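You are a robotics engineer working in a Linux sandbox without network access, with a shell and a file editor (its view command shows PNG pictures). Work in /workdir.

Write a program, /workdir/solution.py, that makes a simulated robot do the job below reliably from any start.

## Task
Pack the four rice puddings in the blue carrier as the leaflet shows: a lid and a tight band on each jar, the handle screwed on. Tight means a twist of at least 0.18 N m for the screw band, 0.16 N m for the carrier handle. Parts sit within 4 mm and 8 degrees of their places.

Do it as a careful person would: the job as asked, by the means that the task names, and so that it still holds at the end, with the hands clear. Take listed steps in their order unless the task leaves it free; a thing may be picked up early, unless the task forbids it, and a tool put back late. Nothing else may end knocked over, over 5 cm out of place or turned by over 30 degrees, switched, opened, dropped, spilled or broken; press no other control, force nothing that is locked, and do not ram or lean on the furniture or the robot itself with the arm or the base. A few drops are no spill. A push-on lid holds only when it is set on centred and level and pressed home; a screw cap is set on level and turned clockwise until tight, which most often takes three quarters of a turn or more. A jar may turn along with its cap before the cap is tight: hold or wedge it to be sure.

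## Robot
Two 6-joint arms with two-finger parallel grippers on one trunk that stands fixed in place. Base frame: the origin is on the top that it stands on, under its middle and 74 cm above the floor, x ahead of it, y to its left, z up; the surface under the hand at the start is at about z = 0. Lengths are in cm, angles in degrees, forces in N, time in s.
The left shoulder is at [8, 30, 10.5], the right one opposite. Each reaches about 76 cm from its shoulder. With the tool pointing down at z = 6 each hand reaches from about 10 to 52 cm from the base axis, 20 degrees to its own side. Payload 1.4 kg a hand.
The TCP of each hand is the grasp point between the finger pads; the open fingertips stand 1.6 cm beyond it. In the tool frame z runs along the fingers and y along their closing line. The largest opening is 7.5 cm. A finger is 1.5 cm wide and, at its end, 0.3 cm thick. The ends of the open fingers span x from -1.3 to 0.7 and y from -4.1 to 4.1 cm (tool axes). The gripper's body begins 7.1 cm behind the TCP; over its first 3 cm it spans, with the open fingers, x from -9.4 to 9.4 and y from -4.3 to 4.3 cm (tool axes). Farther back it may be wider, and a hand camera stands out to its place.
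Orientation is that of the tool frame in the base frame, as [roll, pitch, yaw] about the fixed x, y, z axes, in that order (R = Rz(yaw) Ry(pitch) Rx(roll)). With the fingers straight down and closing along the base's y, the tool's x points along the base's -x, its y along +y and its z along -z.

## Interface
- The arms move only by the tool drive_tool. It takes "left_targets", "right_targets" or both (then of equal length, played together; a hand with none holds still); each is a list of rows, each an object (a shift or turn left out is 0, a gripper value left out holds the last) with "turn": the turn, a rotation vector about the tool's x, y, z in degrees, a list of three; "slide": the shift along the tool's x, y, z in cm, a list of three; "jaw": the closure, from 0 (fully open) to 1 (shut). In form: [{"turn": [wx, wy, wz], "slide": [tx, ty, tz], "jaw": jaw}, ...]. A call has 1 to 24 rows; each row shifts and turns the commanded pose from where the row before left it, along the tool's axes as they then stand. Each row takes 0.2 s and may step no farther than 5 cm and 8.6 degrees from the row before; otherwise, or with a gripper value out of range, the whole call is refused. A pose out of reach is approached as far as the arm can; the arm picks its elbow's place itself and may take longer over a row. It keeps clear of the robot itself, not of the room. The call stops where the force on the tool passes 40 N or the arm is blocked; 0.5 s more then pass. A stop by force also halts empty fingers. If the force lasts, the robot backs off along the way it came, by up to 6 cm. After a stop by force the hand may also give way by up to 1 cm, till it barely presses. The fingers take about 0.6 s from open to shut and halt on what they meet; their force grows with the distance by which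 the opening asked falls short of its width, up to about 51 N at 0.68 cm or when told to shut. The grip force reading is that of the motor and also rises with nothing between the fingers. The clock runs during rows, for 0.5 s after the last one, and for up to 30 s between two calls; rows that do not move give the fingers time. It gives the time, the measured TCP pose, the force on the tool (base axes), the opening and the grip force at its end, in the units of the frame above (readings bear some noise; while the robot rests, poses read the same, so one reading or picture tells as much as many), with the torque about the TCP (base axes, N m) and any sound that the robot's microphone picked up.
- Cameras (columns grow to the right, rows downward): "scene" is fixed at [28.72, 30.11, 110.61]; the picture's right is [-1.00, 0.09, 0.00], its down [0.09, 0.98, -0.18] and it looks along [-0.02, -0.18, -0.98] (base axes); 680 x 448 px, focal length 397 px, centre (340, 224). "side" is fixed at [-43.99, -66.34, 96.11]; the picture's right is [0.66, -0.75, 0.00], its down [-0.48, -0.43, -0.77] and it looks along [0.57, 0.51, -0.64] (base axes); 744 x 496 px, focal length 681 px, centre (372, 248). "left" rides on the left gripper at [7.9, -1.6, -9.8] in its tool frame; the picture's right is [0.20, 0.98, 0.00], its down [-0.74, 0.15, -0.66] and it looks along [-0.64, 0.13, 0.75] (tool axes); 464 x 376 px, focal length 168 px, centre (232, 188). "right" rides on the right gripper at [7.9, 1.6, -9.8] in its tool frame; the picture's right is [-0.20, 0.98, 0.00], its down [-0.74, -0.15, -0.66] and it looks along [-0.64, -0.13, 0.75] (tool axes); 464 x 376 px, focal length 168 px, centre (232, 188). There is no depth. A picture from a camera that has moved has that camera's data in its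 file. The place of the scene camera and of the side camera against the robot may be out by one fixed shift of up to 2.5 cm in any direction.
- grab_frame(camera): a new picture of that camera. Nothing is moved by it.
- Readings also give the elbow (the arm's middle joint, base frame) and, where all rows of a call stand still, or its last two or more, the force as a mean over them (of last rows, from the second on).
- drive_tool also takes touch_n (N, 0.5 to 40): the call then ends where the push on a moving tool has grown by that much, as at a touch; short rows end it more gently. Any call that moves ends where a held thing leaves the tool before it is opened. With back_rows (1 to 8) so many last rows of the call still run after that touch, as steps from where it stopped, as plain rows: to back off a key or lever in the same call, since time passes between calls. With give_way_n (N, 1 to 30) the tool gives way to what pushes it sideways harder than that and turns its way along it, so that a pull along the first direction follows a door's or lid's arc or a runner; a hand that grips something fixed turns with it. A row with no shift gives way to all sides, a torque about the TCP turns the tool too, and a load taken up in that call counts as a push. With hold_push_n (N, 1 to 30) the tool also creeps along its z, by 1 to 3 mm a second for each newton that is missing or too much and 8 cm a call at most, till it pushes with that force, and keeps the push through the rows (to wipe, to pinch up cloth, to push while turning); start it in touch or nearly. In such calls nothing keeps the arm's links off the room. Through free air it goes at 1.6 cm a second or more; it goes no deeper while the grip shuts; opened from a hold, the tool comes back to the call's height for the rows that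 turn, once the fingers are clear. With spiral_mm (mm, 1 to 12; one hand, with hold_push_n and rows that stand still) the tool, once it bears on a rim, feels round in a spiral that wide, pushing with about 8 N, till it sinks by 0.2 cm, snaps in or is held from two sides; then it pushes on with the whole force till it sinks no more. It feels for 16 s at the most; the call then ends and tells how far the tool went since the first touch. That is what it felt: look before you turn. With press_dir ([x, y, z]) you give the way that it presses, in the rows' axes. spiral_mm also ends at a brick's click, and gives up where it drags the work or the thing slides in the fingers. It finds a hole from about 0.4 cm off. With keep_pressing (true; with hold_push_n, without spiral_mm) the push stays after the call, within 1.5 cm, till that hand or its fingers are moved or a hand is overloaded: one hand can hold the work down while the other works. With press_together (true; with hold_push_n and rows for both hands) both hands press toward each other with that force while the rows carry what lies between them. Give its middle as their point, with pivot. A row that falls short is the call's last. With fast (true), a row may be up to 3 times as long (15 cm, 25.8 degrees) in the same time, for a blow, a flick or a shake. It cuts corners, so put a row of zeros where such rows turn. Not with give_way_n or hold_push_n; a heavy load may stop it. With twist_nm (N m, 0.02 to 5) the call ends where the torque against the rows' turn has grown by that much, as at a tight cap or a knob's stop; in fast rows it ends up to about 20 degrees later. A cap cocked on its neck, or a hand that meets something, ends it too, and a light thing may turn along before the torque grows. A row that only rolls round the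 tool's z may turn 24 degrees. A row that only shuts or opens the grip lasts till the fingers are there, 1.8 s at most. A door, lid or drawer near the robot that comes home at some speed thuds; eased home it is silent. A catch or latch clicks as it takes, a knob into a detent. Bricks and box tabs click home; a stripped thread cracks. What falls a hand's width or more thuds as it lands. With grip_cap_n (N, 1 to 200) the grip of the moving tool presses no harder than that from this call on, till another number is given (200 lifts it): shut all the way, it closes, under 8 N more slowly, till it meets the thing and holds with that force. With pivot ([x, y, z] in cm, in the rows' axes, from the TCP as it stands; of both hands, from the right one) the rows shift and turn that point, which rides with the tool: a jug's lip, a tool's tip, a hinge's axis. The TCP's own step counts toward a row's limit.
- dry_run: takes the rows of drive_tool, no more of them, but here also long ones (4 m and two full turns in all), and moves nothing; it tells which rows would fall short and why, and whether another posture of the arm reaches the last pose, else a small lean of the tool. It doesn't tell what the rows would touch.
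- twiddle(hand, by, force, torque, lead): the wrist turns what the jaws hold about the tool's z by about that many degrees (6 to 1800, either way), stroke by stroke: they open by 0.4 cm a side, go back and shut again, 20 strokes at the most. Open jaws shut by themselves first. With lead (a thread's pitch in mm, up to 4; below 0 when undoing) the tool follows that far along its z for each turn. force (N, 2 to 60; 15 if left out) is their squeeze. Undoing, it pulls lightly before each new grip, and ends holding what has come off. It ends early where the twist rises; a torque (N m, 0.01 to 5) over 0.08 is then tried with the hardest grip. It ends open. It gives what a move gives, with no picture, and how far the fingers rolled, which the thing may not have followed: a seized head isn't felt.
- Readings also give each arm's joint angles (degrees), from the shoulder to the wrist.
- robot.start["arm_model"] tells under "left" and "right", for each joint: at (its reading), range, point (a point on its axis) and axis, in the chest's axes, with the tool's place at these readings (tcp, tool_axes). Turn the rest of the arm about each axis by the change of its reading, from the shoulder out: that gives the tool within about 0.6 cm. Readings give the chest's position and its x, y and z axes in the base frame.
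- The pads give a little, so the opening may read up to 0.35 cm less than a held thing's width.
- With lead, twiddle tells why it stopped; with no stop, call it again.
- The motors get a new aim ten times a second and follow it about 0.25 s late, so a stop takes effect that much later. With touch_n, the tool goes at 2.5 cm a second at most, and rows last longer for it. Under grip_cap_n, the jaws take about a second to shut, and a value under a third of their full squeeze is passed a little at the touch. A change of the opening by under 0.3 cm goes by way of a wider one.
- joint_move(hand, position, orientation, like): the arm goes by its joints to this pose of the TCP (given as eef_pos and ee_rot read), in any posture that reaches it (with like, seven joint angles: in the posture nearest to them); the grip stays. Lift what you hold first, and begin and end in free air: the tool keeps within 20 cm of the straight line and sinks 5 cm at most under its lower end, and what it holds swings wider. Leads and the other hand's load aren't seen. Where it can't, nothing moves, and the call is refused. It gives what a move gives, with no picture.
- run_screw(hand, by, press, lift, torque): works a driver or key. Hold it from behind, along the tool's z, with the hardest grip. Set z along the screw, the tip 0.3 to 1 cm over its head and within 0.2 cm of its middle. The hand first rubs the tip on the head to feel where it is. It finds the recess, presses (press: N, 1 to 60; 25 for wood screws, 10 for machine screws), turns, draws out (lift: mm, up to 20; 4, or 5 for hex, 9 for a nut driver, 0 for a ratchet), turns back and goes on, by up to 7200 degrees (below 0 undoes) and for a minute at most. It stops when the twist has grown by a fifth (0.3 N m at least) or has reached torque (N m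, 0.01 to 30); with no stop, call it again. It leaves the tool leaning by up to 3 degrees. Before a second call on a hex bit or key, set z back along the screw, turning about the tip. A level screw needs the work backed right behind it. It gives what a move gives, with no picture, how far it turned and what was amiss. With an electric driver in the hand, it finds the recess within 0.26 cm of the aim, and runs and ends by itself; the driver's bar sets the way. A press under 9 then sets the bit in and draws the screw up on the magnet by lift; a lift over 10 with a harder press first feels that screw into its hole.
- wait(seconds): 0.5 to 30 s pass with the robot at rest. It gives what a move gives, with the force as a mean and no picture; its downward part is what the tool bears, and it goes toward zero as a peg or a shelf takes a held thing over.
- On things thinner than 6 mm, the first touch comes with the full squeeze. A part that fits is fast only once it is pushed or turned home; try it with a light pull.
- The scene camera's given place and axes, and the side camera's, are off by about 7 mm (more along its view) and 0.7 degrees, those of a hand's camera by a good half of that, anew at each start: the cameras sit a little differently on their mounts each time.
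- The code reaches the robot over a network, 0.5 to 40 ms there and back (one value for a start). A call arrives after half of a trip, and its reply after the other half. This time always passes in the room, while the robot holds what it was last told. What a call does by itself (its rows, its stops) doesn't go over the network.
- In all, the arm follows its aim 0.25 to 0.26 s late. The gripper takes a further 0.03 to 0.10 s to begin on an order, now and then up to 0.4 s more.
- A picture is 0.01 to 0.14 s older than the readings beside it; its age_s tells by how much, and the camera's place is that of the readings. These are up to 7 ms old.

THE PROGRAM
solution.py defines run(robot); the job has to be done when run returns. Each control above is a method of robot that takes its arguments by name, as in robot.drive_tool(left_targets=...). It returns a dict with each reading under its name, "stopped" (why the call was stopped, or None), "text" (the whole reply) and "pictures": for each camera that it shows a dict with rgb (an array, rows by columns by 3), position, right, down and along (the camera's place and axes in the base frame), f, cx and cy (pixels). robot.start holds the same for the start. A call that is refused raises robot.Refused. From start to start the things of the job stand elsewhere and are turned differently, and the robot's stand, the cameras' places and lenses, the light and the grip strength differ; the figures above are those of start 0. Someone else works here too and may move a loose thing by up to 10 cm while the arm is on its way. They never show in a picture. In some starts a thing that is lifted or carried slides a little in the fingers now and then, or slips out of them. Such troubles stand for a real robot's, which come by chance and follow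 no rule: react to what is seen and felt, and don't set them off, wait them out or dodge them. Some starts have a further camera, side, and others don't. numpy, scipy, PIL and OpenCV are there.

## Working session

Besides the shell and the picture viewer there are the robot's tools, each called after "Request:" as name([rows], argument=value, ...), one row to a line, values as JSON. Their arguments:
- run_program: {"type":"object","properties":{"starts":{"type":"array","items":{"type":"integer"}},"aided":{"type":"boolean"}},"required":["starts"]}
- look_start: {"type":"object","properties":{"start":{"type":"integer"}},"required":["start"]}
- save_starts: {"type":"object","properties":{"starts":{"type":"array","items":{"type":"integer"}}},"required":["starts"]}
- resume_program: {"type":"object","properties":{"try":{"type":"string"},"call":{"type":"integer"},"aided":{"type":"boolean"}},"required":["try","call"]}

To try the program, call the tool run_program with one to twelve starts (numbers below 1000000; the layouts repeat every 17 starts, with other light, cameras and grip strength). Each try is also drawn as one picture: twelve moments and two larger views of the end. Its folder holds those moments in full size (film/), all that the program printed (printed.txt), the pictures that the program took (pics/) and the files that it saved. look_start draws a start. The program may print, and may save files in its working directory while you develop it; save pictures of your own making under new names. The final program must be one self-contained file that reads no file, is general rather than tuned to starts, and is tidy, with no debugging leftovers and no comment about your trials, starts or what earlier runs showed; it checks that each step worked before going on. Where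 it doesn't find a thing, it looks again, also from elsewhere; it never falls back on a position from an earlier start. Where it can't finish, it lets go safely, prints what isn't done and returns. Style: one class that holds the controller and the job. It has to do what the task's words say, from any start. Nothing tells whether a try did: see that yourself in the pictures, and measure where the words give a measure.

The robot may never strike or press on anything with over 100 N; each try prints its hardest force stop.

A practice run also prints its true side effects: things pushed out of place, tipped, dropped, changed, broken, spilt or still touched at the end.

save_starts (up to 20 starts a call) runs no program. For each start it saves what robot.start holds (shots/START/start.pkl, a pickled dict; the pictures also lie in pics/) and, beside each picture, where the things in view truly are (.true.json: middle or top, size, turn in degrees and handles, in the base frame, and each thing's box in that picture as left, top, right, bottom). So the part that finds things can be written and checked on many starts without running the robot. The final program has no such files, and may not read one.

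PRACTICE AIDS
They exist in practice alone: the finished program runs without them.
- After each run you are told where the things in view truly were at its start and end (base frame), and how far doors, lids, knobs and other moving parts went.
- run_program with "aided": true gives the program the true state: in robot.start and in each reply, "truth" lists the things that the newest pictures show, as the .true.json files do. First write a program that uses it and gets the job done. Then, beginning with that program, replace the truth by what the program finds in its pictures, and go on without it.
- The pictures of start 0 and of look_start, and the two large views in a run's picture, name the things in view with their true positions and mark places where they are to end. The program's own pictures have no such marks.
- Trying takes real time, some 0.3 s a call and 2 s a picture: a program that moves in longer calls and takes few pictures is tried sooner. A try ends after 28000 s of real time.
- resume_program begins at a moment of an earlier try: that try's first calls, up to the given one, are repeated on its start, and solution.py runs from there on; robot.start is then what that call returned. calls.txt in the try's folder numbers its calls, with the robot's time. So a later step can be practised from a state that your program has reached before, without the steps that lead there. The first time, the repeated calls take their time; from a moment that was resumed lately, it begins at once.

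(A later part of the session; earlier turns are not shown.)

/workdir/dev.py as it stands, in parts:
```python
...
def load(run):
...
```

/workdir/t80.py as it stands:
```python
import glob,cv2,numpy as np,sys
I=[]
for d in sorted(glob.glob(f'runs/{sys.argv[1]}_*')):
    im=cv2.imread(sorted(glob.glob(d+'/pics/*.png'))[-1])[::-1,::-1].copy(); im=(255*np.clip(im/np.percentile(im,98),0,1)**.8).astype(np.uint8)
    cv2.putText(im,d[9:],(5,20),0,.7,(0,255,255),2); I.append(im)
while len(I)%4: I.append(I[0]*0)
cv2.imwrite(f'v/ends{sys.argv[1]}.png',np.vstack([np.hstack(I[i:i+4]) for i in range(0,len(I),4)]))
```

```bash
cd /workdir; python t80.py 039; cmp solution.py final_038.py && echo same; awk 'length>120' solution.py | wc -l; grep -n "open(\|pickle\|np.save\|imwrite\|truth\|start [0-9]\|TODO\|print(" solution.py; python -m pyflakes solution.py 2>&1 | head; sed -n 1,30p solution.py; grep -n "#" solution.py | cut -c1-150
```

```text
same
0
1674:                    print(f'Letting go: {setback}.')
1695:                print(f'Looking again: {setback}.')
1701:            print(f'Not done: the hands are not clear, as {setback}.')
1705:                print(f'Not done: {kind.count - count} of {kind.count} {kind.name}s.')
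python3.13: No module named pyflakes
"""Packs four rice puddings into the carrier: jars, then lids, then screw bands, then the handle.

The hand cameras survey the table, and the carrier's edges serve as the pattern by which each arm
is calibrated. Every part is then measured before it is gripped, in the fingers, and once it is set.
Lengths are in cm, poses are 4 x 4 matrices, and most helpers take whole stacks of them.
"""
from types import SimpleNamespace as Record

import cv2
import numpy as np
from numpy.linalg import inv, norm
from scipy.ndimage import binary_opening, distance_transform_edt, map_coordinates
from scipy.spatial.transform import Rotation

DEG = np.pi / 180
X, Y, Z = np.eye(3)


# ---------------------------------------------------------------------------------------- poses

def shift(offset):
    offset = np.asarray(offset, float)
    pose = np.broadcast_to(np.eye(4), offset.shape[:-1] + (4, 4)).copy()
    pose[..., :3, 3] = offset
    return pose


def spin(vector):
    """The pose that turns by a rotation vector."""
    vector = np.array(vector, float)
19:# ---------------------------------------------------------------------------------------- poses
91:# ----------------------------------------------------------------------------------------- arms
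101:# An arm's errors: its base, its joints' zeros, its camera's mount, sag per N m, and play.
166:# Balls (x, y, z, radius) that cover the arm. A finger's y is counted from its pad.
193:# ---------------------------------------------------------------------------------------- views
367:# --------------------------------------------------------------------------------------- things
435:# What is known of each kind of thing:
436:#   tone, faint     its colour, and the contrast at which its edges begin to count
437:#   pieces          its shape for the eye
438:#   solids          its shape for the hand: half length, half width, corner radius, bottom, top
439:#   grips, yaws     how it can be held
440:#   slack           how loosely its pose in the fingers is known
441:#   squeeze, rise   the jaws' force on it, and the length of the fingers' way out
442:#   tumbles, rolls  the tilts and turns at which it may lie after a fall; it can be laid down at the first tilt
443:#   footing         the edge on which it rocks, and the tilt from which it surely rights itself
444:#   base, seats     what it goes on, and where in the carrier
445:#   entry           the height at which it meets a seat
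446:#   caught          how far aside, how high and how tilted it lies when it has caught on a seat's edge
447:#   pitch, travel   of its thread
539:# ---------------------------------------------------------------------------------- calibration
651:# ---------------------------------------------------------------------------- finding the things
891:# ------------------------------------------------------------------------------------- planning
1152:# -------------------------------------------------------------------------------------- the job
1154:# Postures of the left arm; the right one mirrors them.
1161:TIGHT = 0.26  # N m: well over the 0.18 and 0.16 that are asked, as the reading includes some friction
1187:    # ---- moving
1274:    # ---- looking
1423:    # ---- handling
1643:    # ---- the whole job
```

View /workdir/v/ends039.png

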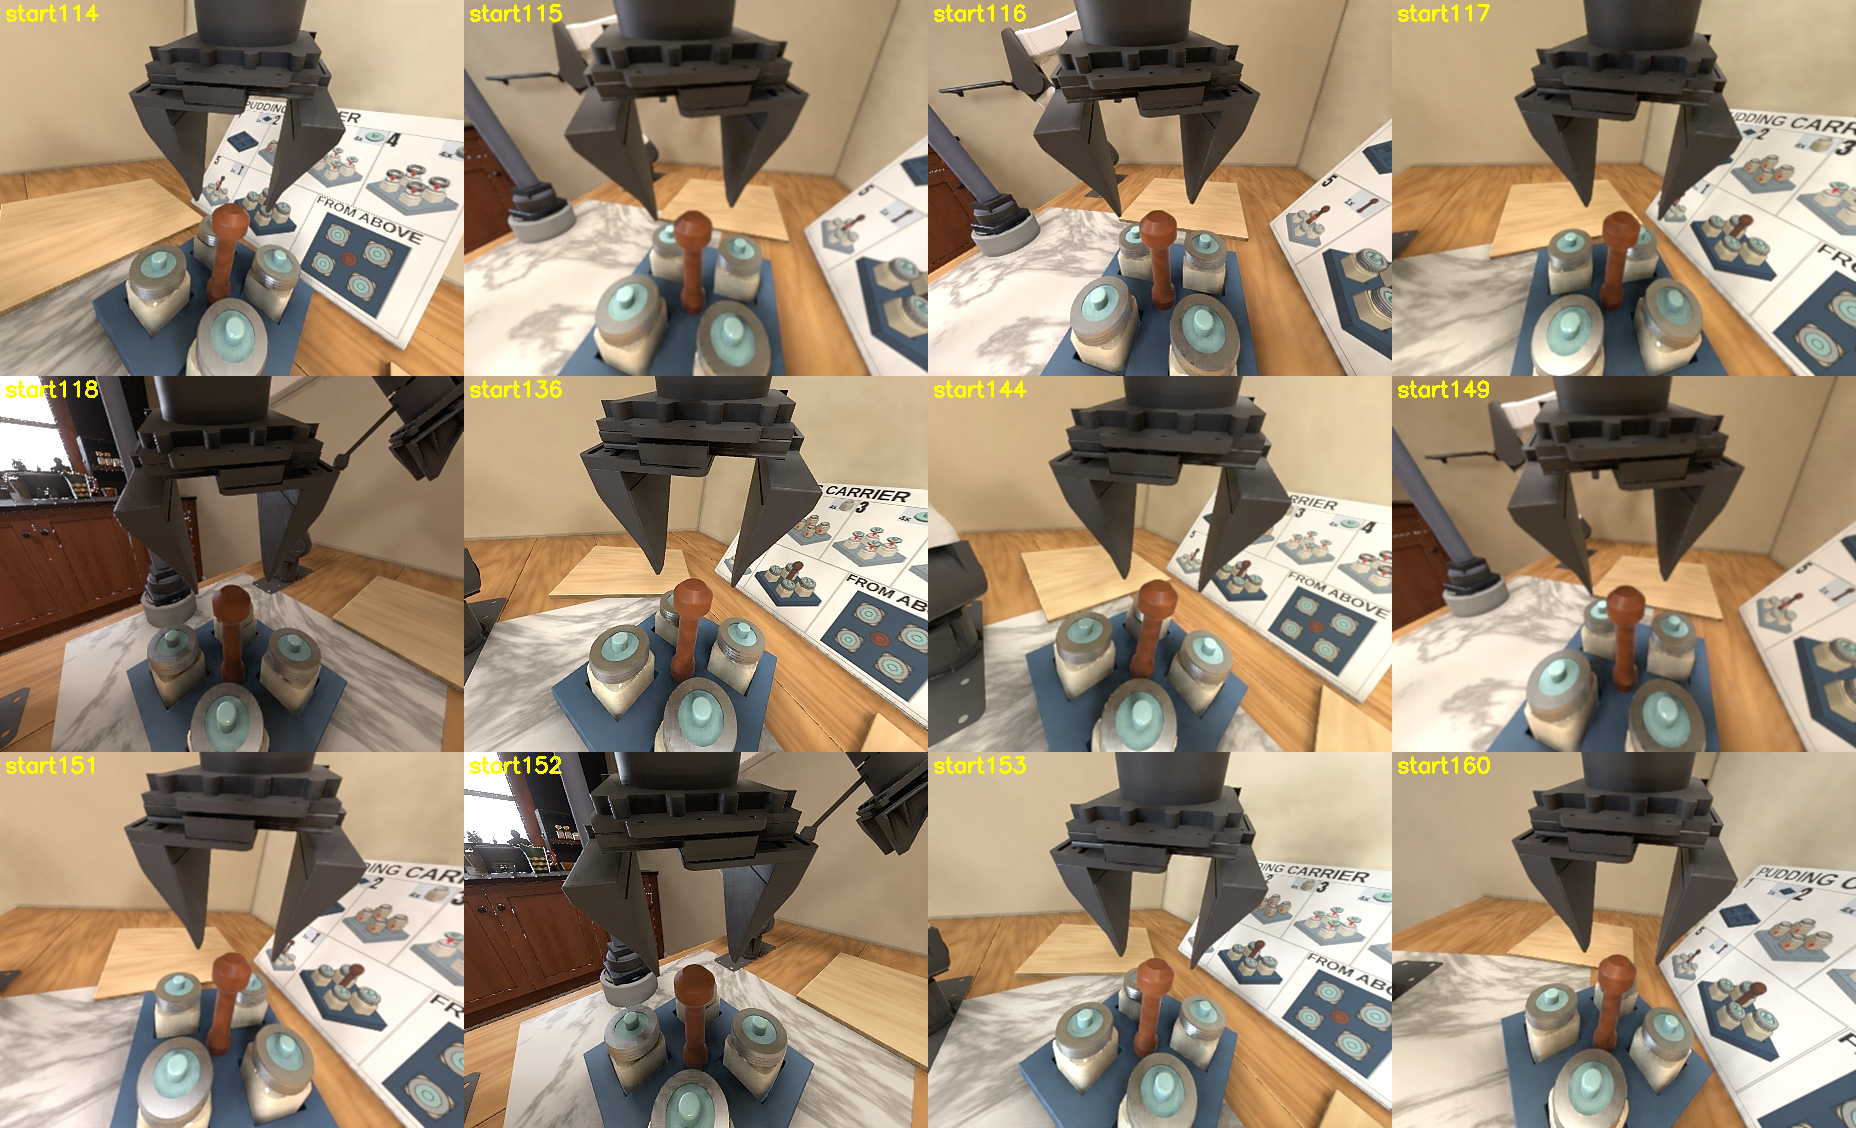

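```bash
cd /workdir && awk '{printf "%s", substr($4,1,3)=="dry"?"?":(substr($4,1,3)=="gra"?"g":"d"); if (NR%100==0) printf "\n"}' runs/039_start116/calls.txt | sed -n 2,3p; python - <<'E'
import json,glob
for f in sorted(glob.glob('/workdir/runs/039_start116/pics/*.json')):
    n=int(f.split('/')[-1][:3])
    if 215<n<275: print(f.split('/')[-1],json.load(open(f))['position'])
E
cmp solution.py final_038.py && echo "solution.py is the file that ran"
```

```text
g?dg?dddd?dgdddddddg?dg?ddd?dgdddddddg?dg?ddddd?ddgdddddddddg?dd?dg?ddd?dgdddgddg?dg?dddd?dgdddgddg?
dg?ddddd?dddggdggdggdggdggdggdggdggdggdggdggd?dg?ddd?ddgdddgddg?dd?dg?dddd?dgdddgddg?dd?dg?ddd?ddgdd
221_right.json [21.32, -17.67, 19.12]
226_right.json [20.65, -18.16, 15.24]
229_right.json [20.13, -18.74, 18.46]
232_right.json [42.65, -17.7, 11.1]
244_left.json [27.69, 7.63, 34.78]
245_right.json [20.8, -45.07, 33.71]
247_left.json [12.49, 17.74, 35.75]
248_right.json [25.98, -45.9, 35.54]
250_left.json [20.46, 18.71, 30.95]
251_right.json [29.13, -42.98, 31.12]
254_left.json [30.86, 21.41, 27.66]
255_right.json [25.08, -22.56, 33.93]
257_left.json [34.82, 28.63, 35.62]
258_right.json [34.67, -27.44, 34.86]
260_left.json [21.23, 45.1, 33.57]
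261_right.json [27.93, -7.43, 34.8]
263_left.json [25.92, 45.92, 35.45]
264_right.json [12.7, -17.74, 35.77]
266_left.json [29.13, 42.95, 30.88]
267_right.json [20.54, -18.71, 31.08]
269_left.json [25.2, 22.65, 33.83]
270_right.json [30.75, -21.41, 27.73]
272_left.json [34.67, 27.39, 34.71]
273_right.json [34.89, -28.68, 35.72]
solution.py is the file that ran
```

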